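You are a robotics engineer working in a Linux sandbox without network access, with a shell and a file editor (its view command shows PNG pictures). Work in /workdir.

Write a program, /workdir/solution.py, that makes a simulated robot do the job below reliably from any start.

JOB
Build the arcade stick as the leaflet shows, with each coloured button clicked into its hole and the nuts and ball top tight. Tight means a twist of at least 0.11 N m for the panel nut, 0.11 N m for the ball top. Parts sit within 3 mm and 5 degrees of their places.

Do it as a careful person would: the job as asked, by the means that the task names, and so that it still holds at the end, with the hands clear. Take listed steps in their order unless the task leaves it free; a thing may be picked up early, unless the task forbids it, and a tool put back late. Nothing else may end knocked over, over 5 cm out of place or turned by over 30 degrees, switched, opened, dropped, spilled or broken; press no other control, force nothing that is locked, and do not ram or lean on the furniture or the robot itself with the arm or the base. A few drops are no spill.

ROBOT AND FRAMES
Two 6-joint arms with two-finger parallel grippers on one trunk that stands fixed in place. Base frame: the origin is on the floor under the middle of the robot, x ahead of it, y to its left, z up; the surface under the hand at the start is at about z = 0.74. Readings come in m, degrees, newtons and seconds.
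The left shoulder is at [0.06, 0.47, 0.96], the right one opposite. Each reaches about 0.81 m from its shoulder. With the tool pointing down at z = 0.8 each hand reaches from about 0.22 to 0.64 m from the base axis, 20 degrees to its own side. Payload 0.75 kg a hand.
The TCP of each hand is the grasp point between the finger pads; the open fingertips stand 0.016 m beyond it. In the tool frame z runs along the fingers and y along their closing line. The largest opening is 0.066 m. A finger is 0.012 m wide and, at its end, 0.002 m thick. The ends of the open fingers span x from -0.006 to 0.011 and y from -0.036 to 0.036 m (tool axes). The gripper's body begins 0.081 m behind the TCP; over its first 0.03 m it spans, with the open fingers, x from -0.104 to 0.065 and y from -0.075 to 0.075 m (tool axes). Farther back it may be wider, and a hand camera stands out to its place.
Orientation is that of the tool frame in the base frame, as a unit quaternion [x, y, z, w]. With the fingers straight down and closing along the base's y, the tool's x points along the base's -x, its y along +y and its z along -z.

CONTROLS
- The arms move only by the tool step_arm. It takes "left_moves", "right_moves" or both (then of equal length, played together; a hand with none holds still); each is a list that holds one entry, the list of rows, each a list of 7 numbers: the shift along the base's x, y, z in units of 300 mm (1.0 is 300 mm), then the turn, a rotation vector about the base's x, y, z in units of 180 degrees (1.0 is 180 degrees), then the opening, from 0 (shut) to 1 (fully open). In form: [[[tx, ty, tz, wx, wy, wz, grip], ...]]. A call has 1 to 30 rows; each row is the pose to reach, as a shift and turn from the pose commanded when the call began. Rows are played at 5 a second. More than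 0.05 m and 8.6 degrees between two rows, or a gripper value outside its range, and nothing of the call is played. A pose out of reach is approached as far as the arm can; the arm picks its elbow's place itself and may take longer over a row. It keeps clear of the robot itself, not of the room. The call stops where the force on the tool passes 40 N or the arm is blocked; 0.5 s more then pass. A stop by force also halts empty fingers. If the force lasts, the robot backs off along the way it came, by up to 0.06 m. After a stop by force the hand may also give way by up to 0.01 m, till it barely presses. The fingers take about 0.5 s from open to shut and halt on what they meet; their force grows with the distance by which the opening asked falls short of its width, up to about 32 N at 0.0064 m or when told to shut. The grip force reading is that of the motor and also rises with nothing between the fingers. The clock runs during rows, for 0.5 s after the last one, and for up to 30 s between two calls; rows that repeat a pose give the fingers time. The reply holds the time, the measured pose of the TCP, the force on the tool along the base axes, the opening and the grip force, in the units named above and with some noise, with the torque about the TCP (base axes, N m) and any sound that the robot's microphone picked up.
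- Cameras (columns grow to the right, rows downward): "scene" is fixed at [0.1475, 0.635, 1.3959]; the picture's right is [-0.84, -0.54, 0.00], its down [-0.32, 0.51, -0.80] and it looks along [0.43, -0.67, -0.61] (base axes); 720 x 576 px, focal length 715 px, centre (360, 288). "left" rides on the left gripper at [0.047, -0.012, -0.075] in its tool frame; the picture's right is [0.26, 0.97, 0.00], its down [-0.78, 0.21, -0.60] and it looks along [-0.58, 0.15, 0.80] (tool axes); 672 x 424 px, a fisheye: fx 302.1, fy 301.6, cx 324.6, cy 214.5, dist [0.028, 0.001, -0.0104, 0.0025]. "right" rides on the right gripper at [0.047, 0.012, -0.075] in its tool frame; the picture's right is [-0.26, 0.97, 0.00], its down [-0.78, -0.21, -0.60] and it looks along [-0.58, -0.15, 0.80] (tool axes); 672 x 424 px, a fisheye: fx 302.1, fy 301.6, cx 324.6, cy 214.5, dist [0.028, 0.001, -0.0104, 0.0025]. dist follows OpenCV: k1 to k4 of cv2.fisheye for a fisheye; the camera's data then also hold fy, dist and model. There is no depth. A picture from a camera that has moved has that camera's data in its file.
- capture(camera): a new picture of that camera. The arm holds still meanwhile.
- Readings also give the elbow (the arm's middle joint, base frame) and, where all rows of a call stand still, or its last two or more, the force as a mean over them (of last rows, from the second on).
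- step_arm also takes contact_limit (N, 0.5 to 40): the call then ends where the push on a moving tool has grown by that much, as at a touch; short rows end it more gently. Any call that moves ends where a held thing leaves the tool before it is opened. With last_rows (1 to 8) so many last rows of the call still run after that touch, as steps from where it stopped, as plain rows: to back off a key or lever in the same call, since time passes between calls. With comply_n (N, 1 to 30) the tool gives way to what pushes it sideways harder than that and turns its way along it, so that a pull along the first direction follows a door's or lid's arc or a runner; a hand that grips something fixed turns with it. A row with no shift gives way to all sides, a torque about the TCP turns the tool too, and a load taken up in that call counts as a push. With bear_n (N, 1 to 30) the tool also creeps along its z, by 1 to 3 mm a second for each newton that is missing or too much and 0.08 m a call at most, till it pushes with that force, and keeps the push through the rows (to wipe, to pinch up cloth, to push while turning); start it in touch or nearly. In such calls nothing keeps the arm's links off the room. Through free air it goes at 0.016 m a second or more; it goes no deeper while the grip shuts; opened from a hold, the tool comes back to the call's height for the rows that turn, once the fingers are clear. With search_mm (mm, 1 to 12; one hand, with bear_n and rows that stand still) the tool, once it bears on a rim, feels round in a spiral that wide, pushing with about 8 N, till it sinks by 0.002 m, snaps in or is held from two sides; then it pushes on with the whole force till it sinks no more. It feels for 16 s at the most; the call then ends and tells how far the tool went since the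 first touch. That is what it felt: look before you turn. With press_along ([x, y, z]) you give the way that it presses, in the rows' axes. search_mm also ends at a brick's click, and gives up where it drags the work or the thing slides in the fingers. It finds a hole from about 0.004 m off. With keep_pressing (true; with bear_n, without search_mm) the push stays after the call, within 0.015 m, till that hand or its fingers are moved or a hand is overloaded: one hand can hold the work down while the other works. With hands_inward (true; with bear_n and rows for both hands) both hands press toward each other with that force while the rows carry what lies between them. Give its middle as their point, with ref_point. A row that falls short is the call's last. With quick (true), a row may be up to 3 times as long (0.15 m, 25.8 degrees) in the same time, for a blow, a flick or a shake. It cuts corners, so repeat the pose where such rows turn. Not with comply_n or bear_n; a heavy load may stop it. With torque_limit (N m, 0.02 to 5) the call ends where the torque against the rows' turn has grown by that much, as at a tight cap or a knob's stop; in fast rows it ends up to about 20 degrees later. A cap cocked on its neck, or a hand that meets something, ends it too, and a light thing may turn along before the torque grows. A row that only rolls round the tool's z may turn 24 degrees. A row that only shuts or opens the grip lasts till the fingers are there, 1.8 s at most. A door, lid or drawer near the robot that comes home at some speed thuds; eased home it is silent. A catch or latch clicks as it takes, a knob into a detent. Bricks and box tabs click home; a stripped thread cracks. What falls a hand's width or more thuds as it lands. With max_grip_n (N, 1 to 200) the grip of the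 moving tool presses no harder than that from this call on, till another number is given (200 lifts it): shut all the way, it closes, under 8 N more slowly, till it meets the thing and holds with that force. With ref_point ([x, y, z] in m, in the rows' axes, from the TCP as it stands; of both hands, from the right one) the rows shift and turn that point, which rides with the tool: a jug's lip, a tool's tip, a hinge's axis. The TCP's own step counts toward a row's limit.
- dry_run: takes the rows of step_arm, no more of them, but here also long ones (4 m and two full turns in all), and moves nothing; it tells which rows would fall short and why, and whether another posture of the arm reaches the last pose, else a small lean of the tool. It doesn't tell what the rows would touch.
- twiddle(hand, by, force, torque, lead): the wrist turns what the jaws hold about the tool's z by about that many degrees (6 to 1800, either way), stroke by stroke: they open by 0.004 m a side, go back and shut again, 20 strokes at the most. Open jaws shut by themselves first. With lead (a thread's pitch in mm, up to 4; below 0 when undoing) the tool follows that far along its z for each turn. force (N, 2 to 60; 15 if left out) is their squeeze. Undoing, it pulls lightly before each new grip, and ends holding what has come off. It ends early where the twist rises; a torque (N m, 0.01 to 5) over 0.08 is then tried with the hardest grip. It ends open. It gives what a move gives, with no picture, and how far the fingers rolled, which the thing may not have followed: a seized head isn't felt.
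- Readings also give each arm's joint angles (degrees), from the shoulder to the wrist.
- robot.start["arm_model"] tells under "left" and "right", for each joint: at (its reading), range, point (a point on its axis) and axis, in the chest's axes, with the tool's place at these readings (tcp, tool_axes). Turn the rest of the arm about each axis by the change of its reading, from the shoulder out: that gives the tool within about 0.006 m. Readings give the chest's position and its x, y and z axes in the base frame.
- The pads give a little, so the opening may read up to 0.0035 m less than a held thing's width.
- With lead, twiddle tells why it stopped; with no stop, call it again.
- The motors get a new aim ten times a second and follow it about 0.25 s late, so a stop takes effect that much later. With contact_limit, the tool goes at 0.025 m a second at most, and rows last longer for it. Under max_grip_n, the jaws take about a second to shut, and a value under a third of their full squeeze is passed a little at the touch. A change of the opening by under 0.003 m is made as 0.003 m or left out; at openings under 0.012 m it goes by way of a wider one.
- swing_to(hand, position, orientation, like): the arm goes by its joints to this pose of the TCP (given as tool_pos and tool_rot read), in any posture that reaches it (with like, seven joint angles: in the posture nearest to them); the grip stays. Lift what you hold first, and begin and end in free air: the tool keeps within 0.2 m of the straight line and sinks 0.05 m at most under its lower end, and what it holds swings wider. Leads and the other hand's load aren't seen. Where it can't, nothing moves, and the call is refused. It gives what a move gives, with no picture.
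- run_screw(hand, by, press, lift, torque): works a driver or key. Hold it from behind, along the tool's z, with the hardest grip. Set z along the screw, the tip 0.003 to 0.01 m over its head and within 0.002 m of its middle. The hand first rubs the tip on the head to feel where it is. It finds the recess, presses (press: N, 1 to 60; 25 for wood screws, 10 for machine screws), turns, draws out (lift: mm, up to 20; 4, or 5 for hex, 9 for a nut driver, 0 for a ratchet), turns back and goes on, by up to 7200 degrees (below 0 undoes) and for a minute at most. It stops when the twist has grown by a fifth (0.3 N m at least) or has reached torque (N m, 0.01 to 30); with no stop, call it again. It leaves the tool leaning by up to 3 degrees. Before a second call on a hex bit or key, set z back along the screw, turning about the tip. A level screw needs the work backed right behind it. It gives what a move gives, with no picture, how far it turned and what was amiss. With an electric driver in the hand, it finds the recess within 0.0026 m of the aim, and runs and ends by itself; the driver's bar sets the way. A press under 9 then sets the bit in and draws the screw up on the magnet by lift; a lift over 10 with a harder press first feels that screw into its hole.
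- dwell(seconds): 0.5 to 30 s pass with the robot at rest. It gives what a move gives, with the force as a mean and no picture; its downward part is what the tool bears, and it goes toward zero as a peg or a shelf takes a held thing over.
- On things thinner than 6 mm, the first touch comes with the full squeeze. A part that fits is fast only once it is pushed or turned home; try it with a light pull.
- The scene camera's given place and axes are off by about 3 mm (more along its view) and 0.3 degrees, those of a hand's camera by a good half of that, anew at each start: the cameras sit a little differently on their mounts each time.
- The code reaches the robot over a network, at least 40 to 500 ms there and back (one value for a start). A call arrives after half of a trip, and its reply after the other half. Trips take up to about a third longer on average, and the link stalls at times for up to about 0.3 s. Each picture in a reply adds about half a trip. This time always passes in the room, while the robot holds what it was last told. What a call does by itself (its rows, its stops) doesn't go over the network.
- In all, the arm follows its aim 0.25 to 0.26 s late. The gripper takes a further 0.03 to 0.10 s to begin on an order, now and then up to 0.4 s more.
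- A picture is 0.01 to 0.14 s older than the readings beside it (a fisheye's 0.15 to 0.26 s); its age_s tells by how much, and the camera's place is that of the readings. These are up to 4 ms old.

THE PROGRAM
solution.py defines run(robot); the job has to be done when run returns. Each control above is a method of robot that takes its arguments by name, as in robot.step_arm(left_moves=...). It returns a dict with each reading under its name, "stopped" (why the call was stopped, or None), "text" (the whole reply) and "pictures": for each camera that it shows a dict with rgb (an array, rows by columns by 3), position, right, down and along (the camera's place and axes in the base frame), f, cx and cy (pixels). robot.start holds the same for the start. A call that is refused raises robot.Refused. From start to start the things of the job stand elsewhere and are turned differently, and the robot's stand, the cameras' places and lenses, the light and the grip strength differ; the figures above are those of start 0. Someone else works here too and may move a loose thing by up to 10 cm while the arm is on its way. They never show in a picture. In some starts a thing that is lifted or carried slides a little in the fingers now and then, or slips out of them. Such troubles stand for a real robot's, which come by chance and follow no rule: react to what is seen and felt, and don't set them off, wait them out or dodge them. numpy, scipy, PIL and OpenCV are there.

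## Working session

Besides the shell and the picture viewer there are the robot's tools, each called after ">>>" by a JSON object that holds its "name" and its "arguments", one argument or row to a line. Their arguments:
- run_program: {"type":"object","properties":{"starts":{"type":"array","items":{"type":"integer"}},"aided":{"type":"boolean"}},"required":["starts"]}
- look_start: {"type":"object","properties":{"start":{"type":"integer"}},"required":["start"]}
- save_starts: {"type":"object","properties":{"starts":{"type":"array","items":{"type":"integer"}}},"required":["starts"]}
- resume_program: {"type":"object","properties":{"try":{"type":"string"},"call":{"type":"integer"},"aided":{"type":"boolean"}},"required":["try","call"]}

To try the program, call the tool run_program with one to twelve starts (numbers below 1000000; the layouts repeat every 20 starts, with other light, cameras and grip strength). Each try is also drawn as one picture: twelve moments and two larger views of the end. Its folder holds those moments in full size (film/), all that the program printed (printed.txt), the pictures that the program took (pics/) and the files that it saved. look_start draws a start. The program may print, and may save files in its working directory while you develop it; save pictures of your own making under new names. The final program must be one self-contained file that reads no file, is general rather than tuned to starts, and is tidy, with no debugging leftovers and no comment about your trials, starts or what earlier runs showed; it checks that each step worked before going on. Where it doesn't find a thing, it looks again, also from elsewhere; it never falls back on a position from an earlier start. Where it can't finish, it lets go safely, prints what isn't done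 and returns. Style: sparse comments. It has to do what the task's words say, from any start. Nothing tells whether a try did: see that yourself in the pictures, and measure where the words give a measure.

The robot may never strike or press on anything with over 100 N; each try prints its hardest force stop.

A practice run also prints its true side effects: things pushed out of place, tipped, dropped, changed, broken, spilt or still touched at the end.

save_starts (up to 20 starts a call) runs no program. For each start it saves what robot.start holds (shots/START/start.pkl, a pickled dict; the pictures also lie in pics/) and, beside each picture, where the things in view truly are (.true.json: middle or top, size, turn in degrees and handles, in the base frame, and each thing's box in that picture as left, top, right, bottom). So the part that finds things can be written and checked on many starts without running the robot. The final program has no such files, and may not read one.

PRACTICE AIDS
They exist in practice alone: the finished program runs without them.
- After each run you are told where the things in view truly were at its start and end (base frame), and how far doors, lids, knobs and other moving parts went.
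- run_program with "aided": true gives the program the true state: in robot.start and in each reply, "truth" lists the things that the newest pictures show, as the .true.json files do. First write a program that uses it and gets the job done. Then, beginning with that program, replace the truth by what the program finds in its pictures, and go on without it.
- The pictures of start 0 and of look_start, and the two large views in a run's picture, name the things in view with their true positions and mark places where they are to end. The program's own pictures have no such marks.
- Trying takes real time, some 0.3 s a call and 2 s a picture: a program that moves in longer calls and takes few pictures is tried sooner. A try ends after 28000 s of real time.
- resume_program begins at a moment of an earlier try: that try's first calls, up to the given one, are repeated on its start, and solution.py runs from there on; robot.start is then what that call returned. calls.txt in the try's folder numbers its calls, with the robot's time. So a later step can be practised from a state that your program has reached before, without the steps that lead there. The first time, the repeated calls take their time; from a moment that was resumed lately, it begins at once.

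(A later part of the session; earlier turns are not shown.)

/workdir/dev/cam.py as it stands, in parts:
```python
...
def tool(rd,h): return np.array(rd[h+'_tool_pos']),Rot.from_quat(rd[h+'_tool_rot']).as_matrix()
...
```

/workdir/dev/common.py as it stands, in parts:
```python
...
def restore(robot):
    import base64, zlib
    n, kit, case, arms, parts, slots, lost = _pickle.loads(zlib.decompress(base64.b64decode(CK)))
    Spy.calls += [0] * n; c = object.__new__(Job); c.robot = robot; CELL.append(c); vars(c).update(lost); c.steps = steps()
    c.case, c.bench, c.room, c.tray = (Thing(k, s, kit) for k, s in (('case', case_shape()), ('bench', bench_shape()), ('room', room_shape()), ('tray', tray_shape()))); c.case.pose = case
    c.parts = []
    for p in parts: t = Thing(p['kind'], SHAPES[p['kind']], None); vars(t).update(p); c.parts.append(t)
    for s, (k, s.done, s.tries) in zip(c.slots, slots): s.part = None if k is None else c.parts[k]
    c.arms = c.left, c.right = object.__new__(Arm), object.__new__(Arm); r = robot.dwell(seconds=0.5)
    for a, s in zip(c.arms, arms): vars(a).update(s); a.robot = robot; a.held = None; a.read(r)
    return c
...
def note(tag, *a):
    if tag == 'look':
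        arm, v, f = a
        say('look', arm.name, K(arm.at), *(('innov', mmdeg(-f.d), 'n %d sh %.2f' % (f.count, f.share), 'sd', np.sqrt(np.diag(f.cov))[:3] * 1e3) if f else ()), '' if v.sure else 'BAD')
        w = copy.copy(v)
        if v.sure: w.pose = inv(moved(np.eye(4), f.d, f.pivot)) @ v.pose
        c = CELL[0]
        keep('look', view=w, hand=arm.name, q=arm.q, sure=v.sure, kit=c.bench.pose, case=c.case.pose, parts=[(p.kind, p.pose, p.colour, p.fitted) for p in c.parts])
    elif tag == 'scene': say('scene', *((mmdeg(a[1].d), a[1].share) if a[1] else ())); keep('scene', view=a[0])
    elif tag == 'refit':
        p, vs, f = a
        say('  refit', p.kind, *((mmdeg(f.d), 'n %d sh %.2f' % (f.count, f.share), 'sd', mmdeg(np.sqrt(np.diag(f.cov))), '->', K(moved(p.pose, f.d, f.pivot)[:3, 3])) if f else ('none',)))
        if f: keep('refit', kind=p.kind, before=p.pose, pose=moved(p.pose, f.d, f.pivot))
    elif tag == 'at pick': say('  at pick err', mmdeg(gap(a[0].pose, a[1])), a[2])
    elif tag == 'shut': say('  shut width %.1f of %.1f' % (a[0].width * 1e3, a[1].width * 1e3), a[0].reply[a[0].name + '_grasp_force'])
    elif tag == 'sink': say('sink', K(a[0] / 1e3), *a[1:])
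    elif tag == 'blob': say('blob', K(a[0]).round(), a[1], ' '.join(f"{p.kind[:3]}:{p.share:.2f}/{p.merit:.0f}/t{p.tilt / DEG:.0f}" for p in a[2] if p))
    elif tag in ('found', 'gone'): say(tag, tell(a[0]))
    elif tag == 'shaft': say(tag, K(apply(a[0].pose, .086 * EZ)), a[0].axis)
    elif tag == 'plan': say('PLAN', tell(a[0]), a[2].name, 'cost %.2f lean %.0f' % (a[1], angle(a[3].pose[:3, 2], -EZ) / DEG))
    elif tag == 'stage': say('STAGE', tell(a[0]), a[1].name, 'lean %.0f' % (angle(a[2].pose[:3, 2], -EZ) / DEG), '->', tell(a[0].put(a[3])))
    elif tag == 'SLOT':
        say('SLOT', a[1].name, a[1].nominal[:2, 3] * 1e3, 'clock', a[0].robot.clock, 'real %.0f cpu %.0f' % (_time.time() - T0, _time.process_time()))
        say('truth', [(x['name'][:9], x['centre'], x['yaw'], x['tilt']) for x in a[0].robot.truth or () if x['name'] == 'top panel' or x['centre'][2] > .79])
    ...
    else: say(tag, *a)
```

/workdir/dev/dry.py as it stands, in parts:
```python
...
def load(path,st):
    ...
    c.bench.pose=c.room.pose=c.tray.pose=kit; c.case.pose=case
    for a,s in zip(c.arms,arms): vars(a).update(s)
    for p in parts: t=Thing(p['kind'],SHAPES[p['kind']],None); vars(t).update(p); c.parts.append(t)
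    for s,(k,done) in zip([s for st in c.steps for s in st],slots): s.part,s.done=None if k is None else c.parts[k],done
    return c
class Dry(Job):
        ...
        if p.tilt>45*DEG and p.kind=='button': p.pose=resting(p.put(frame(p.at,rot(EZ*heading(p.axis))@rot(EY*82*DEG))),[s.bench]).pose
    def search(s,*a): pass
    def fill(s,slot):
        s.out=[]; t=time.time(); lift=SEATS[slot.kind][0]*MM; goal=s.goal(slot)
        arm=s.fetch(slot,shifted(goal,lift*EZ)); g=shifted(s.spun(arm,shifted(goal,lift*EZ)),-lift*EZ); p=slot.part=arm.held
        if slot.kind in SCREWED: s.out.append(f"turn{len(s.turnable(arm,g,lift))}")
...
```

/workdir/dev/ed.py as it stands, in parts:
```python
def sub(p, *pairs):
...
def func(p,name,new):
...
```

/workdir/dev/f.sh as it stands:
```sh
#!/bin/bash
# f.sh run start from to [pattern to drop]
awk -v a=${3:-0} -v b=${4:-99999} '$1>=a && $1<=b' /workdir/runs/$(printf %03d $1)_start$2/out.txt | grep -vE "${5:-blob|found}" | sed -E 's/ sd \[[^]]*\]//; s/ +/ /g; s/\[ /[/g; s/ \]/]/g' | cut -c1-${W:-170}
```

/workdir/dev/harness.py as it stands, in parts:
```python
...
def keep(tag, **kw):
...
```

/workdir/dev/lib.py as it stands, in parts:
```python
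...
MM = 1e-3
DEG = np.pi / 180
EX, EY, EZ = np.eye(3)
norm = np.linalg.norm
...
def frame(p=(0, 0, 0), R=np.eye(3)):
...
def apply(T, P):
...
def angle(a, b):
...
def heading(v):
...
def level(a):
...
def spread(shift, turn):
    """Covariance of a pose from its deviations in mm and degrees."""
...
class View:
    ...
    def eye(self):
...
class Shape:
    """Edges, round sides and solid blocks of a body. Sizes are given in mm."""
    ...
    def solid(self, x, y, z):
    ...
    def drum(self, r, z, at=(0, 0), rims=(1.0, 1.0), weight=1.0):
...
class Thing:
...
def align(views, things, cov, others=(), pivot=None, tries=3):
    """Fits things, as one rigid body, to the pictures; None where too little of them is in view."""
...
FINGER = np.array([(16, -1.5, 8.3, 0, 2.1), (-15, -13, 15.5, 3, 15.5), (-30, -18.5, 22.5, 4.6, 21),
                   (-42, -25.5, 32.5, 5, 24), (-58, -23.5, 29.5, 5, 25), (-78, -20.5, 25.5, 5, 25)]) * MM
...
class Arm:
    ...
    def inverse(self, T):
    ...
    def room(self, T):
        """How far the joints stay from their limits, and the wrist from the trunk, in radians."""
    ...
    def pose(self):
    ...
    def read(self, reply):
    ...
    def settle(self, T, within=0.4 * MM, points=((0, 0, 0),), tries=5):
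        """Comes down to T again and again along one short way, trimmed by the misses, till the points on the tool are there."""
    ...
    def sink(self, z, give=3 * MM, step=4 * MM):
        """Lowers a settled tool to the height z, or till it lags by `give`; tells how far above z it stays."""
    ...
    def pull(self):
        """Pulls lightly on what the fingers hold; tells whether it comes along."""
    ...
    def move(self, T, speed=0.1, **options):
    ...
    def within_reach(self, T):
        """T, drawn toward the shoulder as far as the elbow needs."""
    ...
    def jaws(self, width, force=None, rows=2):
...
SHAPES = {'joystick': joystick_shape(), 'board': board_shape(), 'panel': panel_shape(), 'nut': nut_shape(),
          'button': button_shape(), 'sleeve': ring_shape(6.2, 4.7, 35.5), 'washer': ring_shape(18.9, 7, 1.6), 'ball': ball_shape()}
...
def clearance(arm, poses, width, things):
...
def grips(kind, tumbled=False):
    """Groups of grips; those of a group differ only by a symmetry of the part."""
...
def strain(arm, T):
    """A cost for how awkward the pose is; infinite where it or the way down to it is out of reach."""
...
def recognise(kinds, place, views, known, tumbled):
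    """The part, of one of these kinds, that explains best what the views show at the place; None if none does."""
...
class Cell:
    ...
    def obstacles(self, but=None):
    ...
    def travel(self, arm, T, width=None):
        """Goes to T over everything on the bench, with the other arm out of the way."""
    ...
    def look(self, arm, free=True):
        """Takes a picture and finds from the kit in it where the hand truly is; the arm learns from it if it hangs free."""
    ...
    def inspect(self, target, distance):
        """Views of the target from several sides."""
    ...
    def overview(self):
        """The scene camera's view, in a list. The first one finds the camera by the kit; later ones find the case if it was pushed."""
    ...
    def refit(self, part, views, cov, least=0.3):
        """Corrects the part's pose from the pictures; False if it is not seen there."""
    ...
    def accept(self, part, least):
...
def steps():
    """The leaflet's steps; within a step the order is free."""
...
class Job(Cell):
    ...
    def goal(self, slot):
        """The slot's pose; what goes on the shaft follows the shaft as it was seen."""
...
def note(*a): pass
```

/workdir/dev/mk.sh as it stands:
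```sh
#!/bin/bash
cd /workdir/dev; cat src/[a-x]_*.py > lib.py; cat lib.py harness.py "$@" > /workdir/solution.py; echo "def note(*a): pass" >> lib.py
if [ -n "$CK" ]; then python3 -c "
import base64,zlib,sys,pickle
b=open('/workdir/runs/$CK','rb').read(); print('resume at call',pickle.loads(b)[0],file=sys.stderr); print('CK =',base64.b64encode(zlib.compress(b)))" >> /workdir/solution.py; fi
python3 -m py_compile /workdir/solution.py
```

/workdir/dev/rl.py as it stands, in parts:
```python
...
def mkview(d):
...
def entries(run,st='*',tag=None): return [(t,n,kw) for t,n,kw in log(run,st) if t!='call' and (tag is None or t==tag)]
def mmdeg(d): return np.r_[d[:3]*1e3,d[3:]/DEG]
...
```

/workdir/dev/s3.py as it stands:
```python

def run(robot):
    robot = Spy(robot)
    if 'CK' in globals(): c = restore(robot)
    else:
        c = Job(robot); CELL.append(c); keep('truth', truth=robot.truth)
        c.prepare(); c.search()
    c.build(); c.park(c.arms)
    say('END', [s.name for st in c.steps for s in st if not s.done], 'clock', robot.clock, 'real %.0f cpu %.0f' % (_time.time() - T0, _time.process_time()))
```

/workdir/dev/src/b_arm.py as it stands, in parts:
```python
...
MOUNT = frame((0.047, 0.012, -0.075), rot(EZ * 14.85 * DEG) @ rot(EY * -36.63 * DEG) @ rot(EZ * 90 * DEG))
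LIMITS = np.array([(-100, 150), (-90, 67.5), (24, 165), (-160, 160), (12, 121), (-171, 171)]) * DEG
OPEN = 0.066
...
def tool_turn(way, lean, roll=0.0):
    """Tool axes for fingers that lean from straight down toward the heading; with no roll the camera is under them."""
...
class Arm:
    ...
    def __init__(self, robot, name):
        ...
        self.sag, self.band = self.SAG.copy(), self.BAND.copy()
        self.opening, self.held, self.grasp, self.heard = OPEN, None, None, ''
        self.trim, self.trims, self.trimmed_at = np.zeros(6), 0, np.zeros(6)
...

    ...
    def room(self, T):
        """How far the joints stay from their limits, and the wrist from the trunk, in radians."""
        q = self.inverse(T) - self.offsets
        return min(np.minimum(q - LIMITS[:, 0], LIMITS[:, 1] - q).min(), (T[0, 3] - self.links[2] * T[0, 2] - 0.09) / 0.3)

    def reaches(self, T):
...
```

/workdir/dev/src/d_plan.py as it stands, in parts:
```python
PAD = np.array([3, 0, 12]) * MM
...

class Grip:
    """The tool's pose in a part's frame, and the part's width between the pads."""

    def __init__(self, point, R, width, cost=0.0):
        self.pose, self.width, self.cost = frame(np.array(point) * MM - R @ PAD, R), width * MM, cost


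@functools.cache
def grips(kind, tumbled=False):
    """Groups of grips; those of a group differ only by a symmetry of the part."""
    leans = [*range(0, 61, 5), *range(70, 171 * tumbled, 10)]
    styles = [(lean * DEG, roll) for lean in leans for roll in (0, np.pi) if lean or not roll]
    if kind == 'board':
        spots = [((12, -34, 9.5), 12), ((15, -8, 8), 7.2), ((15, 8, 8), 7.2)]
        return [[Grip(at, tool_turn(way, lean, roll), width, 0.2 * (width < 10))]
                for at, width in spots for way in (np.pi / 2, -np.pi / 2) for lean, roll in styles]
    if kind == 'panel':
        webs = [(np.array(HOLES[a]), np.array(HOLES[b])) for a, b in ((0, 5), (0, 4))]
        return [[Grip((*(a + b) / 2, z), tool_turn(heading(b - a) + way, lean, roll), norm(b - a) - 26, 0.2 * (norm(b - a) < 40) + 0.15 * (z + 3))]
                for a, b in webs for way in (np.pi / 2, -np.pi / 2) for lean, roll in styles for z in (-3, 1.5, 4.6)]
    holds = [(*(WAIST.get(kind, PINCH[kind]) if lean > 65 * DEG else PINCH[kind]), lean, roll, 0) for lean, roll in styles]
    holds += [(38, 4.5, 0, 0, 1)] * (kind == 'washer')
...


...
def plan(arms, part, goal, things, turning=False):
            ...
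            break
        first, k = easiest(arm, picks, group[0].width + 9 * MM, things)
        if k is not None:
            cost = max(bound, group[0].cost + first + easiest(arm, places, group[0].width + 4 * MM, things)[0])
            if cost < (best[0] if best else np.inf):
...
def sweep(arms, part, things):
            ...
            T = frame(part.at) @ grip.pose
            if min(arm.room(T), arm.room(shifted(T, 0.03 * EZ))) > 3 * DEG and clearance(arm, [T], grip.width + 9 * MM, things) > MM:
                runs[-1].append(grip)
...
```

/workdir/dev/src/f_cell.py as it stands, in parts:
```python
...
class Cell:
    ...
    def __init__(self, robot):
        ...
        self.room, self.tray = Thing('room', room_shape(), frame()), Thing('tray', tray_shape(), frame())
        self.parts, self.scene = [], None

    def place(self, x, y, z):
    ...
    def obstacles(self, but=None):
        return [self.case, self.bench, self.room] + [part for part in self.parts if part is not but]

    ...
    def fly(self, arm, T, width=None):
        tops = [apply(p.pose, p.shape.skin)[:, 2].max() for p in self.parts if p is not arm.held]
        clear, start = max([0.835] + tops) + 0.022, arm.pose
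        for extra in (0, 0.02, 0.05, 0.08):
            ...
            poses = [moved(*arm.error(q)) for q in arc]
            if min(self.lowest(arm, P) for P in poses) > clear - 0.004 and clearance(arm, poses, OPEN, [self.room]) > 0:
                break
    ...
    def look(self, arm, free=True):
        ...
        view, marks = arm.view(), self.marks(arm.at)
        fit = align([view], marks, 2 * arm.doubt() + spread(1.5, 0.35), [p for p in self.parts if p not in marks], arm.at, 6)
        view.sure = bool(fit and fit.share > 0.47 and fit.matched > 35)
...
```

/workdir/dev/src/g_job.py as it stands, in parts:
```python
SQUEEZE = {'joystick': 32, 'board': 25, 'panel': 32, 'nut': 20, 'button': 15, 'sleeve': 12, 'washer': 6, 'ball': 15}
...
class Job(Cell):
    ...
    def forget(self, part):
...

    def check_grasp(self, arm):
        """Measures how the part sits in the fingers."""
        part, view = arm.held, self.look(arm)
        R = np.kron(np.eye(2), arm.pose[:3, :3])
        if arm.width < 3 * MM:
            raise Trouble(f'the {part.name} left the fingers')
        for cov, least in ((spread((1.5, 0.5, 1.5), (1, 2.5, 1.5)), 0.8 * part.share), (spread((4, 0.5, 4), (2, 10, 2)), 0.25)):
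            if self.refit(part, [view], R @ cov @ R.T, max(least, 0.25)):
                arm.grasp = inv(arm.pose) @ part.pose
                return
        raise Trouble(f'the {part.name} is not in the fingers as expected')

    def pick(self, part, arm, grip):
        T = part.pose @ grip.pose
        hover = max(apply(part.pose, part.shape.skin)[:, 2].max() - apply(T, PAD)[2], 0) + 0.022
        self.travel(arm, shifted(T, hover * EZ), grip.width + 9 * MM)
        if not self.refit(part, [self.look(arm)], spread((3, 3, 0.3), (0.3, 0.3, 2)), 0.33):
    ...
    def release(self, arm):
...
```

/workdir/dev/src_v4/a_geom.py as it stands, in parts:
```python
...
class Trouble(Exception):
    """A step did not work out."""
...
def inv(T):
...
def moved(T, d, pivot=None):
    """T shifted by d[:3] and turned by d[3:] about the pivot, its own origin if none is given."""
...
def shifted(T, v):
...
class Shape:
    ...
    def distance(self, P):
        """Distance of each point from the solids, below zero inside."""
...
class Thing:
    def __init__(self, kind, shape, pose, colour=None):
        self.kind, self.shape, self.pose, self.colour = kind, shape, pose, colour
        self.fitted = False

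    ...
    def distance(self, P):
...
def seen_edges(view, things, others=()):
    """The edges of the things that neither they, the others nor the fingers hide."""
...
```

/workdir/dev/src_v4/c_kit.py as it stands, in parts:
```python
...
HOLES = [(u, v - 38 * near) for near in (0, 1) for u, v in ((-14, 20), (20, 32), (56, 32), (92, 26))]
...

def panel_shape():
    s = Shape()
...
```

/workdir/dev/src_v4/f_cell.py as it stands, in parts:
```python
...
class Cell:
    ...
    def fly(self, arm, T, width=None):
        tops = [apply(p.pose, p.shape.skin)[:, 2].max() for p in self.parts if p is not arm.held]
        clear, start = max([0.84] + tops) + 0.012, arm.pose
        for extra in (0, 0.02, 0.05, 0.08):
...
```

```bash
cd /workdir/dev; python3 - <<'E'
import re
s=open('dry.py').read()
s=s.replace("for s,(k,done) in zip([s for st in c.steps for s in st],slots): s.part,s.done=None if k is None else c.parts[k],done","for s,(k,done,*_) in zip(c.slots,slots): s.part,s.done=None if k is None else c.parts[k],done")
s=s.replace("    def search(s,*a): pass","    def search(s,*a): pass\n    def travel(s,*a): pass\n    def look(s,*a): pass\n    def overview(s,*a): pass")
s=s.replace("for a,s in zip(c.arms,arms): vars(a).update(s)","for a,s in zip(c.arms,arms): vars(a).update(s); a.shunned=[]")
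open('dry.py','w').write(s)
E
cat > t79.py <<'E'
from dry import *
c=load('/workdir/runs/034_start0/ck_207.pkl',0)
part=[p for p in c.parts if p.kind=='board'][0]; slot=c.steps[1][0]; goal=c.goal(slot); things=c.obstacles(part)
print(c.right.offsets/DEG,c.left.offsets/DEG)
for arm in c.arms:
  for g in grips('board'):
    g=g[0]; A,B=part.pose@g.pose,goal@g.pose
    sa,sb=strain(arm,A),strain(arm,B)
    if sb<np.inf: print(arm.name,(g.pose[:3,3]*1e3).round(),'lean %.0f'%(angle(g.pose[:3,2],-EZ)/DEG),'%.2f %.2f'%(sa,sb),'room %.0f'%(arm.room(A)/DEG),(arm.inverse(A)/DEG).round(),['%.1f'%(1e3*clearance(arm,[A],g.width+.009,[t])) for t in things if clearance(arm,[A],g.width+.009,[t])<.002],[(t.kind,'%.1f'%(1e3*clearance(arm,[B],g.width+.004,[t]))) for t in things if clearance(arm,[B],g.width+.004,[t])<.002])
E
python3 t79.py
```

```text
[-0.18  0.22 -1.12  2.1  -1.39 -0.95] [ 0.76 -0.04  0.64 -2.35  0.82 -4.62]
right [ 12. -37.  21.] lean 30 1.08 1.43 room 4 [ 46.  64.  42.  26.  54. -56.] [] [('case', '-2.6')]
right [ 12. -43.  18.] lean 30 1.04 1.33 room 5 [ 46.  63.  45.  26.  53. 123.] [] [('case', '-5.0')]
right [ 12. -38.  21.] lean 35 0.86 1.15 room 6 [ 45.  61.  49.  33.  48. -63.] [] [('case', '-4.3')]
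right [ 12. -43.  18.] lean 35 0.89 1.12 room 7 [ 44.  61.  51.  34.  47. 115.] ['-0.4'] [('case', '-6.6'), ('button', '1.1')]
right [ 12. -39.  21.] lean 40 0.86 1.10 room 8 [ 44.  60.  55.  42.  44. -72.] [] [('case', '-6.9')]
right [ 12. -44.  17.] lean 40 0.89 1.08 room 8 [ 43.  60.  56.  43.  43. 106.] ['-0.5', '-3.8'] [('case', '-8.1'), ('button', '-5.6')]
right [ 12. -40.  20.] lean 45 0.96 1.16 room 9 [ 43.  59.  59.  53.  41. -82.] [] [('case', '-10.4')]
right [ 12. -45.  16.] lean 45 0.98 1.15 room 9 [42. 59. 60. 54. 41. 96.] ['-2.1', '-4.4', '-11.0'] [('case', '-9.1'), ('bench', '-3.2'), ('button', '-3.1')]
right [ 12. -41.  20.] lean 50 1.12 1.30 room 9 [ 42.  59.  62.  63.  40. -93.] [] [('case', '-9.2'), ('button', '0.5')]
right [ 12. -45.  15.] lean 50 1.11 1.28 room 9 [41. 59. 63. 65. 40. 85.] ['-1.8', '-6.2', '-5.0'] [('case', '-9.9'), ('bench', '-6.0'), ('room', '-2.0'), ('button', '-1.5'), ('button', '-4.4')]
right [ 12. -42.  19.] lean 55 1.33 1.50 room 8 [  41.   59.   65.   74.   40. -104.] [] [('case', '-8.8'), ('button', '-5.3')]
right [ 12. -46.  14.] lean 55 1.29 1.46 room 8 [40. 60. 65. 75. 40. 75.] ['-2.5', '-6.2', '-19.8', '-2.3'] [('case', '-10.0'), ('bench', '-7.2'), ('room', '-15.5'), ('button', '-6.9'), ('button', '-8.3')]
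right [ 12. -43.  18.] lean 60 1.56 1.74 room 7 [  40.   60.   67.   84.   42. -113.] ['-4.5'] [('case', '-9.2'), ('button', '-10.7')]
right [ 12. -46.  13.] lean 60 1.50 1.70 room 7 [40. 61. 67. 85. 42. 66.] ['-4.5', '-2.6', '-15.0', '-1.0'] [('case', '-10.0'), ('bench', '-3.7'), ('room', '-19.2'), ('button', '-5.0'), ('button', '-5.7')]
```

```bash
cd /workdir/dev; rm -rf src_v5; cp -r src src_v5; cat ed.py; cat > p1.py <<'E'
from ed import *
sub('b_arm.py', '''        """How far the joints stay from their limits, and the wrist from the trunk, in radians."""
        q = self.inverse(T) - self.offsets
        return min(np.minimum(q - LIMITS[:, 0], LIMITS[:, 1] - q).min(), (T[0, 3] - self.links[2] * T[0, 2] - 0.09) / 0.3)
''', '''        """How far the joints stay from their limits."""
        q = self.inverse(T) - self.offsets
        return np.minimum(q - LIMITS[:, 0], LIMITS[:, 1] - q).min()
''', '(24, 165)', '(24, 160)',
"self.opening, self.held, self.grasp, self.heard = OPEN, None, None, ''", "self.opening, self.held, self.grip, self.grasp, self.heard = OPEN, None, None, None, ''")
sub('c_kit.py', '''def panel_shape():''', '''def body_shape():
    """The robot's platform and the arms' columns, from its chest, with the margin that the hands must keep."""
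    s = Shape()
    s.solid((-400, 176), (-600, 600), (-205, -98))
    for y in (-470, 470):
        s.drum(85, (-110, 290), (60, y), (0, 0), 0)
    return s


def panel_shape():''')
sub('f_cell.py', '''        self.parts, self.scene = [], None
''', '''        self.body = Thing('body', body_shape(), frame(robot.start['chest position']))
        self.parts, self.scene = [], None
''', 'return [self.case, self.bench, self.room] + [', 'return [self.case, self.bench, self.room, self.body] + [',
'max([0.835] + tops)', 'max([0.84] + tops)', 'clearance(arm, poses, OPEN, [self.room])', 'clearance(arm, poses, OPEN, [self.room, self.body])',
'[p for p in self.parts if p not in marks], arm.at, 6)', '[self.body] + [p for p in self.parts if p not in marks], arm.at, 6)')
func('d_plan.py', 'Grip', '''class Grip:
    """The tool's pose in a part's frame, the part's width between the pads, and the openings before and after."""

    def __init__(self, point, R, width, cost=0.0, opening=None):
        self.pose, self.width, self.cost = frame(np.array(point) * MM - R @ PAD, R), width * MM, cost
        self.open, self.loose = np.array([opening or width + 9, opening or width + 4.5]) * MM


def web_grip(a, b, way, lean, roll, depth):
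    """Fingers that reach so deep through two holes of the panel, in their middles; their edges come to bear on the rims."""
    tapers = np.array([0.37, 0.23] if roll else [0.23, 0.37])
    back, front = (4.9 + tapers * depth) / (np.cos(lean) + (-1, 1) * tapers * np.sin(lean)) + 1.5 * np.tan(lean)
    half, R = (back + front) / 2, tool_turn(heading(b - a) + way, lean, roll)
    point = np.r_[(a + b) / 2, 1.5] + (depth - 4) * R[:, 2] + (back - half) * level(heading(b - a) + way)
    cost = 0.2 * (norm(b - a) < 40) + 0.1 * (9 - depth) + np.exp(half - 13) if half < 13 else np.inf
    return Grip(point, R, norm(b - a) - 2 * np.sqrt(15 ** 2 - min(half, 13) ** 2), cost, norm(b - a) - 5)
''')
sub('d_plan.py', '''        spots = [((12, -34, 9.5), 12), ((15, -8, 8), 7.2), ((15, 8, 8), 7.2)]
        return [[Grip(at, tool_turn(way, lean, roll), width, 0.2 * (width < 10))]
                for at, width in spots for way in (np.pi / 2, -np.pi / 2) for lean, roll in styles]
''', '''        spots = [((12, -34, 9.5), 12, 90, 0), ((15, -8, 8), 7.2, 90, 0.2), ((15, 8, 8), 7.2, 90, 0.2), ((12, -34, 9.5), 16, 0, 0.3)]
        return [[Grip(at, tool_turn((way + flip) * DEG, lean, roll), width, cost)]
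                for at, width, way, cost in spots for flip in (0, 180) for lean, roll in styles]
''', '''        return [[Grip((*(a + b) / 2, z), tool_turn(heading(b - a) + way, lean, roll), norm(b - a) - 26, 0.2 * (norm(b - a) < 40) + 0.15 * (z + 3))]
                for a, b in webs for way in (np.pi / 2, -np.pi / 2) for lean, roll in styles for z in (-3, 1.5, 4.6)]
''', '''        return [[web_grip(a, b, way, lean, roll, depth)]
                for a, b in webs for way in (np.pi / 2, -np.pi / 2) for lean, roll in styles if lean < 1 for depth in (9, 7, 5)]
''', 'picks, group[0].width + 9 * MM, things)', 'picks, group[0].open, things)', 'places, group[0].width + 4 * MM, things)', 'places, group[0].loose, things)',
'clearance(arm, [T], grip.width + 9 * MM, things)', 'clearance(arm, [T], grip.open, things)')
E
python3 p1.py; sed -i "s/c.case, c.bench, c.room, c.tray = /c.body = Thing('body', body_shape(), frame((0, 0, .96))); c.case, c.bench, c.room, c.tray = /; s/'real %.0f cpu %.0f' % (_time.time() - T0, _time.process_time())/'real %.0f cpu %.0f mem %.0f' % (_time.time() - T0, _time.process_time(), __import__('resource').getrusage(0).ru_maxrss \/ 1e3)/" common.py; ./mk.sh common.py s3.py; python3 - <<'E'
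from rl import *
for lean in (0,20,30,35,40,45,50):
    print(lean,[('%.1f %.2f'%(g.width*1e3,g.cost)) for roll in (0,np.pi) for d in (9,7,5) for g in [web_grip(np.array(HOLES[0]),np.array(HOLES[5]),np.pi/2,lean*DEG,roll,d)]])
E
```

```text
def sub(p, *pairs):
    p='/workdir/dev/src/'+p; s=open(p).read()
    for a,b in zip(pairs[::2],pairs[1::2]):
        assert s.count(a)==1,(s.count(a),a)
        s=s.replace(a,b)
    open(p,'w').write(s)
def func(p,name,new):
    import re
    p='/workdir/dev/src/'+p; s=open(p).read()
    m=re.search(r'^( *)def '+name+r'\(.*?(?=^\1(?:def |@)|^\S|\Z)',s,re.S|re.M) if re.search(r'^ +def '+name+r'\(',s,re.M) else re.search(r'^()def '+name+r'\(.*?\n(?=^\S|\Z)',s,re.S|re.M)
    tail=m.group(0)[len(m.group(0).rstrip('\n')):]
    open(p,'w').write(s[:m.start()]+new.strip('\n')+tail+s[m.end():] if new else s[:m.start()]+s[m.end():])Traceback (most recent call last):
  File "/workdir/dev/p1.py", line 26, in <module>
    func('d_plan.py', 'Grip', '''class Grip:
    ~~~~^^^^^^^^^^^^^^^^^^^^^^^^^^^^^^^^^^^^
        """The tool's pose in a part's frame, the part's width between the pads, and the openings before and after."""
        ^^^^^^^^^^^^^^^^^^^^^^^^^^^^^^^^^^^^^^^^^^^^^^^^^^^^^^^^^^^^^^^^^^^^^^^^^^^^^^^^^^^^^^^^^^^^^^^^^^^^^^^^^^^^^^
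    ...<13 lines>...
        return Grip(point, R, norm(b - a) - 2 * np.sqrt(15 ** 2 - min(half, 13) ** 2), cost, norm(b - a) - 5)
        ^^^^^^^^^^^^^^^^^^^^^^^^^^^^^^^^^^^^^^^^^^^^^^^^^^^^^^^^^^^^^^^^^^^^^^^^^^^^^^^^^^^^^^^^^^^^^^^^^^^^^
    ''')
    ^^^^
  File "/workdir/dev/ed.py", line 11, in func
    tail=m.group(0)[len(m.group(0).rstrip('\n')):]
         ^^^^^^^
AttributeError: 'NoneType' object has no attribute 'group'
Traceback (most recent call last):
  File "<stdin>", line 3, in <module>
NameError: name 'web_grip' is not defined
```

```bash
cd /workdir/dev; rm -rf src; cp -r src_v5 src; python3 - <<'E'
s=open('ed.py').read()
s=s.replace("re.search(r'^()def '+name+r'\\(.*?\\n(?=^\\S|\\Z)'","re.search(r'^()(?:def|class) '+name+r'[(:].*?\\n(?=^\\S|\\Z)'")
open('ed.py','w').write(s)
E
python3 p1.py; ./mk.sh common.py s3.py; python3 - <<'E'
from rl import *
for lean in (0,20,30,35,40,45,50):
    print(lean,[('%.1f %.2f'%(g.width*1e3,g.cost)) for roll in (0,np.pi) for d in (9,7,5) for g in [web_grip(np.array(HOLES[0]),np.array(HOLES[5]),np.pi/2,lean*DEG,roll,d)]])
# check centring numerically
g=web_grip(np.array(HOLES[0]),np.array(HOLES[5]),np.pi/2,35*DEG,0,9)
a,b=np.array(HOLES[0]),np.array(HOLES[5]); u=level(heading(b-a)+np.pi/2)
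for k in (1,2):
    E_=apply(g.pose,np.c_[FINGER[:2,k],[0,0],FINGER[:2,0]])*1e3
    for z in (0,3): P=E_[0]+(E_[1]-E_[0])*(z-E_[0,2])/(E_[1,2]-E_[0,2]); print(k,z,(P-np.r_[(a+b)/2,0])@u)
E
```

```text
0 ['16.9 0.00', '16.3 0.20', '15.7 0.40', '16.9 0.00', '16.3 0.20', '15.7 0.40']
20 ['18.0 0.01', '17.2 0.21', '16.5 0.40', '18.8 0.02', '17.9 0.21', '17.0 0.40']
30 ['19.5 0.03', '18.5 0.21', '17.6 0.41', '21.3 0.08', '19.9 0.24', '18.7 0.42']
35 ['20.6 0.06', '19.5 0.23', '18.4 0.41', '23.5 0.22', '21.7 0.29', '20.1 0.44']
40 ['22.4 0.13', '20.9 0.26', '19.6 0.43', '27.4 0.87', '24.6 0.54', '22.3 0.53']
45 ['25.2 0.43', '23.2 0.39', '21.5 0.49', '27.8 inf', '27.8 inf', '26.4 1.04']
50 ['27.8 inf', '27.2 1.02', '24.6 0.74', '27.8 inf', '27.8 inf', '27.8 inf']
1 0 9.069458025018177
1 3 8.285400925076448
2 0 -8.022484098696497
2 3 -11.363173349940762
```

```bash
cd /workdir/dev; cat > p2.py <<'E'
from ed import *
func('d_plan.py','web_grip','''def web_grip(a, b, way, lean, roll, depth):
    """Fingers that reach so deep through the middles of two holes of the panel; their edges come to bear on the rims."""
    ahead, R = level(heading(b - a) + way), tool_turn(heading(b - a) + way, lean, roll)
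    edges = [(FINGER[:2, [k, 3, 0]] / MM - (3, 0, 16 - depth)) * (1, 0, 1) @ R.T for k in (1, 2)]
    ends = [np.interp(z, edge[:, 2], edge @ ahead) for edge in edges for z in (-1.5, 1.5)]
    half = np.ptp(ends) / 2
    point = np.r_[(a + b) / 2, 1.5] + (depth - 4) * R[:, 2] - (min(ends) + half) * ahead
    cost = 0.2 * (norm(b - a) < 40) + 0.1 * (9 - depth) + np.exp(half - 13) if half < 13 else np.inf
    return Grip(point, R, norm(b - a) - 2 * np.sqrt(15 ** 2 - min(half, 13) ** 2), cost, norm(b - a) - 5)
''')
E
python3 p2.py; ./mk.sh common.py s3.py; python3 - <<'E'
from rl import *
for lean in (0,20,30,35,40,45,50):
    print(lean,[('%.1f %.2f'%(g.width*1e3,g.cost)) for roll in (0,np.pi) for d in (9,7,5) for g in [web_grip(np.array(HOLES[0]),np.array(HOLES[5]),np.pi/2,lean*DEG,roll,d)]])
g=web_grip(np.array(HOLES[0]),np.array(HOLES[5]),np.pi/2,35*DEG,0,9)
a,b=np.array(HOLES[0]),np.array(HOLES[5]); u=level(heading(b-a)+np.pi/2)
for k in (1,2):
    E_=apply(g.pose,np.c_[FINGER[:2,k],[0,0],FINGER[:2,0]])*1e3
    for z in (0,3): P=E_[0]+(E_[1]-E_[0])*(z-E_[0,2])/(E_[1,2]-E_[0,2]); print(k,z,(P-np.r_[(a+b)/2,0])@u)
E
cat > t80.py <<'E'
# in-hand refits of the tilted button
from rl import *
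import time
En=entries(34,'7')
for t,n,kw in En:
    if t=='look' and n in (874,954,1002,1005,1082,1247,1286,1117,1120,1127,1149,1186,1211,418,441):
        v=mkview(kw['view']); r=[k for tt,nn,k in En if tt=='refit' and nn==n][0]
        th=Thing(r['kind'],SHAPES[r['kind']],r['before']); R=np.kron(np.eye(2),v.tool[:3,:3]); pivot=apply(v.tool,PAD)
        others=[Thing(k,SHAPES[k],p) for k,p,c,f in kw['parts'] if norm(p[:3,3]-th.at)>1e-4]
        s=''
        for shift,turn in (((1.5,.5,1.5),(1,2.5,1.5)),((4,.5,4),(2,10,2)),((2,1,2),(9,9,9))):
            t0=time.time(); f=align([v],[th],R@spread(shift,turn)@R.T,others,pivot)
            s+=' | %s sh %.2f m %.0f'%(mmdeg(R.T@f.d).round(0).astype(int),f.share,f.merit)
        print(n,s)
E
python3 t80.py
```

```text
0 ['17.5 0.01', '16.8 0.20', '16.1 0.40', '17.5 0.01', '16.8 0.20', '16.1 0.40']
20 ['18.0 0.01', '17.2 0.21', '16.5 0.40', '19.1 0.02', '18.1 0.21', '17.2 0.41']
30 ['19.6 0.03', '18.5 0.22', '17.6 0.41', '21.7 0.10', '20.2 0.24', '18.9 0.42']
35 ['20.8 0.06', '19.6 0.23', '18.5 0.42', '24.1 0.28', '22.1 0.32', '20.3 0.45']
40 ['22.8 0.16', '21.2 0.28', '19.7 0.43', '27.8 inf', '25.4 0.65', '22.4 0.53']
45 ['25.9 0.55', '23.8 0.44', '21.4 0.48', '27.8 inf', '27.8 inf', '26.0 0.96']
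50 ['27.8 inf', '27.8 inf', '24.2 0.70', '27.8 inf', '27.8 inf', '27.8 inf']
1 0 10.21631568747947
1 3 9.432258587537742
2 0 -6.875626436235204
2 3 -10.21631568747947Traceback (most recent call last):
  File "/workdir/dev/t80.py", line 13, in <module>
    s+=' | %s sh %.2f m %.0f'%(mmdeg(R.T@f.d).round(0).astype(int),f.share,f.merit)
                                         ^^^
AttributeError: 'NoneType' object has no attribute 'd'
```

```bash
cd /workdir/dev; sed -i 's/>1e-4\]/>8e-3]/' t80.py; python3 t80.py
```

```text
418  | [-1  0  0  0  1  0] sh 0.69 m 27 | [ 0  0 -1  0 -7  0] sh 0.75 m 31 | [ 0  0 -1  0 -7  0] sh 0.74 m 32
441  | [0 0 2 0 5 0] sh 0.88 m 27 | [0 0 3 0 6 0] sh 0.93 m 33 | [0 0 3 0 6 0] sh 0.92 m 34
874  | [-1  0  1  0  0  0] sh 0.56 m 54 | [-1  0  1  0  0  0] sh 0.57 m 54 | [-1  0  1  0 -1 -1] sh 0.58 m 57
954  | [ 0  0  1  0 -2  0] sh 0.55 m 46 | [ 0  0  1  0 -3  0] sh 0.58 m 48 | [ 0  0  1  0 -3  0] sh 0.58 m 50
1002  | [ 0  0  0  0 -1  0] sh 0.52 m 44 | [ 0  0  0 -1 -2  0] sh 0.52 m 45 | [ 0  0  0 -1 -2  1] sh 0.51 m 43
1005  | [0 0 0 0 0 0] sh 0.48 m 42 | [0 0 0 0 0 0] sh 0.48 m 42 | [0 0 0 0 0 0] sh 0.48 m 42
1082  | [ 0  1  0 -1 -1  0] sh 0.48 m 40 | [ 0  1  0 -1 -1  0] sh 0.49 m 42 | [ 0  1  0  0 -2  1] sh 0.51 m 44
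1117  | [ 1 -1  0  0  1  0] sh 0.38 m 31 | [ 1 -1 -3  0 -6  0] sh 0.45 m 40 | [ 0 -2  0  8 -5 -3] sh 0.61 m 55
1120  | [ 0  0  0  0 -1  0] sh 0.31 m 27 | [ 0 -1  0  5 -5  0] sh 0.39 m 32 | [ 0 -1  0  8 -4 -1] sh 0.51 m 46
1127  | [ 1  0  0 -1  2  0] sh 0.45 m 38 | [ 1  0  0 -1  3  0] sh 0.46 m 39 | [ 0  0  0  9 -4 -1] sh 0.55 m 51
1149  | [0 0 1 0 1 0] sh 0.36 m 32 | [ 1  0  3  0 11  0] sh 0.41 m 37 | [-2 -1 -1 10 -7 -4] sh 0.56 m 47
1186  | [0 0 0 0 0 0] sh 0.32 m 28 | [ 1  0  1 -1  8  0] sh 0.39 m 36 | [ -1  -1  -3  13 -15  -6] sh 0.54 m 45
1211  | [ 0  0  0  0 -1  0] sh 0.33 m 30 | [ 2  1 -1 -1  8  1] sh 0.36 m 32 | [ -1  -1  -3  12 -11  -5] sh 0.58 m 46
1247  | [0 0 0 0 1 0] sh 0.48 m 43 | [ 0  0 -1  1  1  0] sh 0.50 m 44 | [0 0 0 1 1 0] sh 0.48 m 43
1286  | [ 0  0 -1  0 -1  0] sh 0.47 m 42 | [ 1  0 -2  1 -1  0] sh 0.48 m 42 | [ 1  0 -2  0 -1 -1] sh 0.47 m 42
```

```bash
cd /workdir/dev; cat > p3.py <<'E'
from ed import *
sub('a_geom.py', 'self.fitted = False', 'self.fitted, self.checked, self.share = False, False, 0.0')
func('g_job.py','check_grasp','''    def check_grasp(self, arm):
        """Measures how the part sits in the fingers; a bigger slip has to explain the picture clearly better."""
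        part, view, best = arm.held, self.look(arm), None
        R = np.kron(np.eye(2), arm.pose[:3, :3])
        if arm.width < 3 * MM:
            raise Trouble(f'the {part.name} left the fingers')
        for slip in (((1.5, 0.5, 1.5), (1, 2.5, 1.5)), ((4, 0.5, 4), (2, 10, 2)), ((2, 1, 2), 9)):
            fit = align([view], [part], R @ spread(*slip) @ R.T, self.obstacles(part), apply(arm.pose, PAD))
            if fit and (not best or fit.merit > 1.15 * best.merit + 2):
                best = fit
        note('refit', part, [view], best)
        if not best or best.share < 0.27:
            raise Trouble(f'the {part.name} is not in the fingers as expected')
        part.pose = moved(part.pose, best.d, best.pivot)
        arm.grasp = inv(arm.pose) @ part.pose
''')
func('g_job.py','pick','''    def review(self, part):
        """Finds a part afresh from close by."""
        self.forget(part)
        views = self.inspect(part.middle, 0.14 + 0.8 * part.size)
        self.accept(recognise([part.kind], part.middle, views, self.obstacles(), True), 0.42, True)

    def pick(self, part, arm, grip):
        """Takes the part; False if it first had to be looked at again."""
        if part.tilt > 0.5 * DEG and not part.checked:
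            return self.review(part)
        T = part.pose @ grip.pose
        hover = max(apply(part.pose, part.shape.skin)[:, 2].max() - apply(T, PAD)[2], 0) + 0.022
        self.travel(arm, shifted(T, hover * EZ), grip.open)
        view, tilt = self.look(arm), 0.3 + 2 * (part.tilt > 0.5 * DEG)
        hidden = len(seen_edges(view, [part], self.obstacles(part))[0]) < 25
        if not (self.refit(part, [view], spread((3, 3, 0.6), (tilt, tilt, 2)), 0.33 if part.checked else 0.47) or hidden and part.checked):
            arm.shunned += [arm.inverse(T)] * part.checked
            return self.review(part)
        T = part.pose @ grip.pose
        arm.settle(shifted(T, (hover - 0.012) * EZ), MM, [PAD], 3)
        short = arm.sink(T[2, 3], step=6 * MM)
        note('at pick', arm, T, short)
        arm.held, arm.grip, arm.grasp = part, grip, inv(arm.pose) @ part.pose
        if short < 4 * MM:
            arm.jaws(0, SQUEEZE[part.kind], 6)
            note('shut', arm, grip)
        if short >= 4 * MM or not -5.5 * MM < arm.width - grip.width < 3 * MM:
            arm.shunned.append(arm.inverse(T))
            self.release(arm)
            self.forget(part)
            raise Trouble(f'the fingers missed the {part.name}')
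        if self.case.distance(part.at[None])[0] < 0.04 and part.at[2] > 0.772 and part.size < 0.05 and not arm.pull():
            self.release(arm)
            raise Trouble(f'the {part.name} sits fast')
        arm.move(arm.within_reach(shifted(arm.pose, 0.025 * EZ)), 0.04)
        self.check_grasp(arm)
        return True
''')
E
grep -n "set_down\|self.pick\|\.held" src/*.py | head -50
```

```text
src/b_arm.py:56:        self.opening, self.held, self.grip, self.grasp, self.heard = OPEN, None, None, None, ''
src/b_arm.py:170:        if self.held:
src/b_arm.py:171:            self.held.pose = self.pose @ self.grasp
src/f_cell.py:39:        if arm.held:
src/f_cell.py:40:            points = np.vstack([points, apply(arm.grasp, arm.held.shape.skin)])
src/f_cell.py:55:        tops = [apply(p.pose, p.shape.skin)[:, 2].max() for p in self.parts if p is not arm.held]
src/g_job.py:60:        part, view = arm.held, self.look(arm)
src/g_job.py:89:        arm.held, arm.grasp, part.share = part, inv(arm.pose) @ part.pose, 0
src/g_job.py:97:        arm.held = None
src/g_job.py:103:        goals = [goal @ frame(R=rot(EZ * spin * DEG)) for spin in SPINS.get(arm.held.kind, range(0, 360, 5))]
src/g_job.py:105:            k = easiest(arm, [shifted(g @ inv(arm.grasp), lift * EZ) for g in goals], arm.width + 5 * MM, self.obstacles(arm.held))[1]
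src/g_job.py:108:        raise Trouble(f'the {arm.held.name} cannot be set down the way it is held')
src/g_job.py:126:    def set_down(self, arm, pose):
src/g_job.py:127:        part, pose = arm.held, self.spun(arm, pose)
src/g_job.py:158:                self.pick(part, arm, grip)
src/g_job.py:159:                self.set_down(arm, pose)
src/g_job.py:169:                    self.pick(other, *choice[1:])
src/g_job.py:170:                    self.set_down(choice[1], pose)
src/g_job.py:189:                    self.pick(part, *choice[1:])
src/g_job.py:197:        part = arm.held
src/g_job.py:232:            return strain(arm, T) < np.inf and arm.room(T) > 3 * DEG and clearance(arm, [T], arm.width + 6 * MM, self.obstacles(arm.held)) > 0
src/g_job.py:238:        lift = arm.held.at[2] - goal[2, 3]
src/g_job.py:239:        note('rests', mmdeg(gap(arm.held.pose, goal)))
src/g_job.py:323:        slot.part = arm.held
src/g_job.py:353:            part = arm.held
src/g_job.py:357:                        self.set_down(arm, pose)
src/g_job.py:360:                    if not arm.held or arm.width < 3 * MM:
src/g_job.py:362:            if arm.held:
```

```bash
cd /workdir/dev; ./f.sh 34 9 356 2000 | grep -E "found|SLOT|TROUBLE|PLAN|STAGE|refit|shut|>>|END|truth" | cut -c1-170 | head -50;  ./f.sh 34 0 132 207 | grep -vE "sink|settle" | cut -c1-150
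```

```text
356 SLOT panel [0. 0.] clock 711.1 real 464 cpu 45
356 truth [('joystick ', [0.503, 0.01, 0.801], -91.0, 0), ('top panel', [0.353, 0.419, 0.741], -64.0, 0)]
559 TROUBLE no panel is in sight
560 SLOT panel [0. 0.] clock 1269.1 real 905 cpu 254
560 truth [('joystick ', [0.503, 0.01, 0.801], -91.0, 0), ('top panel', [0.353, 0.419, 0.741], -64.0, 0)]
752 TROUBLE no panel is in sight
753 END ['panel', 'nut', 'nut', 'nut', 'nut', 'blue button', 'red button', 'yellow button', 'white button', 'white button', 'yellow button', 'blue button', 'red button', 
132 look right [-16.77 -396.76 833.72] innov [1.22 -0.96 -1.44 0.12 -0.04 0.24] n 193 sh 0.62 
132 SLOT joystick [2. 70.] clock 316.3 real 205 cpu 57
132 truth [('top panel', [0.565, 0.228, 0.765], 0.0, 0)]
132 PLAN joystick [-229.2 -12.9 789.8] t12 s0.56 left cost 1.36 lean 30
137 look left [-240.58 -14.14 867.15] innov [-1.7 -0.58 0.83 0.29 0.08 0.3] n 219 sh 0.86 
137 refit joystick [-0.59 0.11 -0.22 -0.25 0.12 -0.31] n 163 sh 0.74 -> [-220.82 -12.78 746.86]
144 at pick err [0.31 0.31 -0.33 -0.19 0.12 0.41] -0.0003306645506861994
145 shut width 8.1 of 9.0 32.3
147 look left [-240.78 -11.23 837.83] innov [-0.66 0.04 0.59 0.11 0.02 0.1] n 156 sh 0.92 
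147 refit joystick [0.21 0.51 0.26 0.46 -3.01 0.46] n 343 sh 0.52 -> [-220.27 -10.91 767.81]
150 look left [0.25 74.08 856.52] innov [0.15 -1.16 0.5 0.27 0.09 0.1] n 385 sh 0.67 
150 refit joystick [-1.11 0.68 0.69 0.97 2.21 0.07] n 353 sh 0.55 -> [-1.28 73.49 784.48]
159 look left [0.5 71.59 848.37] innov [0.01 -0.55 0.58 0.08 0.15 0.14] n 393 sh 0.65 
159 refit joystick [0.29 -0.1 -0.4 0.2 -0.13 -0.11] n 359 sh 0.55 -> [2.59 69.44 776.04]
159 seat 0 off 0.87 [0.6 -0.56 18.04 0.09 -0.05 -0.09]
165 seat 0 off 0.44 [0.24 -0.32 18.95 0.04 -0. -0.08]
168 blocked [1.07 -1.28 14.55 -0.2 -0.21 0.18]
170 look left [-0.47 71.63 849.56] innov [0.16 -0.18 0.31 0.11 0.12 0.08] n 391 sh 0.65 
170 refit joystick [0.01 -0.05 -0.03 -0.12 -0.04 -0.15] n 356 sh 0.56 -> [1.77 69.76 776.9]
170 seat 1 off 0.42 [-0.23 -0.24 18.9 0. -0.09 -0.14]
173 blocked [1.44 -1.93 14.63 -0.41 -0.42 0.14]
176 look left [-0.08 71.6 850.67] innov [0.01 -0.01 0.09 0.12 0.12 0.06] n 392 sh 0.66 
176 refit joystick [0.03 0.01 0. 0. -0.1 0.01] n 358 sh 0.57 -> [2.27 69.8 777.85]
176 seat 2 off 0.32 [0.27 -0.2 19.85 -0.07 -0.32 0.03]
179 blocked [1.36 -1.41 14.25 -0.36 -0.47 0.3]
188 look left [0.78 71.76 850.77] innov [0.14 -0.19 0.37 0.12 0.09 0.02] n 384 sh 0.68 
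188 refit joystick [0.13 -0.07 -0.11 -0.14 -0.1 -0.35] n 360 sh 0.57 -> [3.15 69.51 778.09]
188 seat 3 off 1.48 [1.15 -0.49 20.09 -0.27 -0.19 -0.45]
193 seat 3 off 0.38 [0.31 0.1 19.03 -0.02 -0.24 -0.08]
207 look left [-0.76 72.2 863.1] innov [-0.6 -0.33 0.3 0.14 -0.07 0.18] n 354 sh 0.73 
207 refit joystick [0.9 -0.75 -0.9 0.27 -0.59 -0.69] n 212 sh 0.70 -> [3.35 69.45 757.1]
207 sits [1.35 -0.54 -0.9 0.27 -0.59 -0.69]
207 SLOT board [-48. -30.] clock 449.2 real 290 cpu 60
207 truth [('joystick ', [0.602, 0.06, 0.801], 89.0, 0), ('top panel', [0.565, 0.228, 0.765], 0.0, 0)]
```

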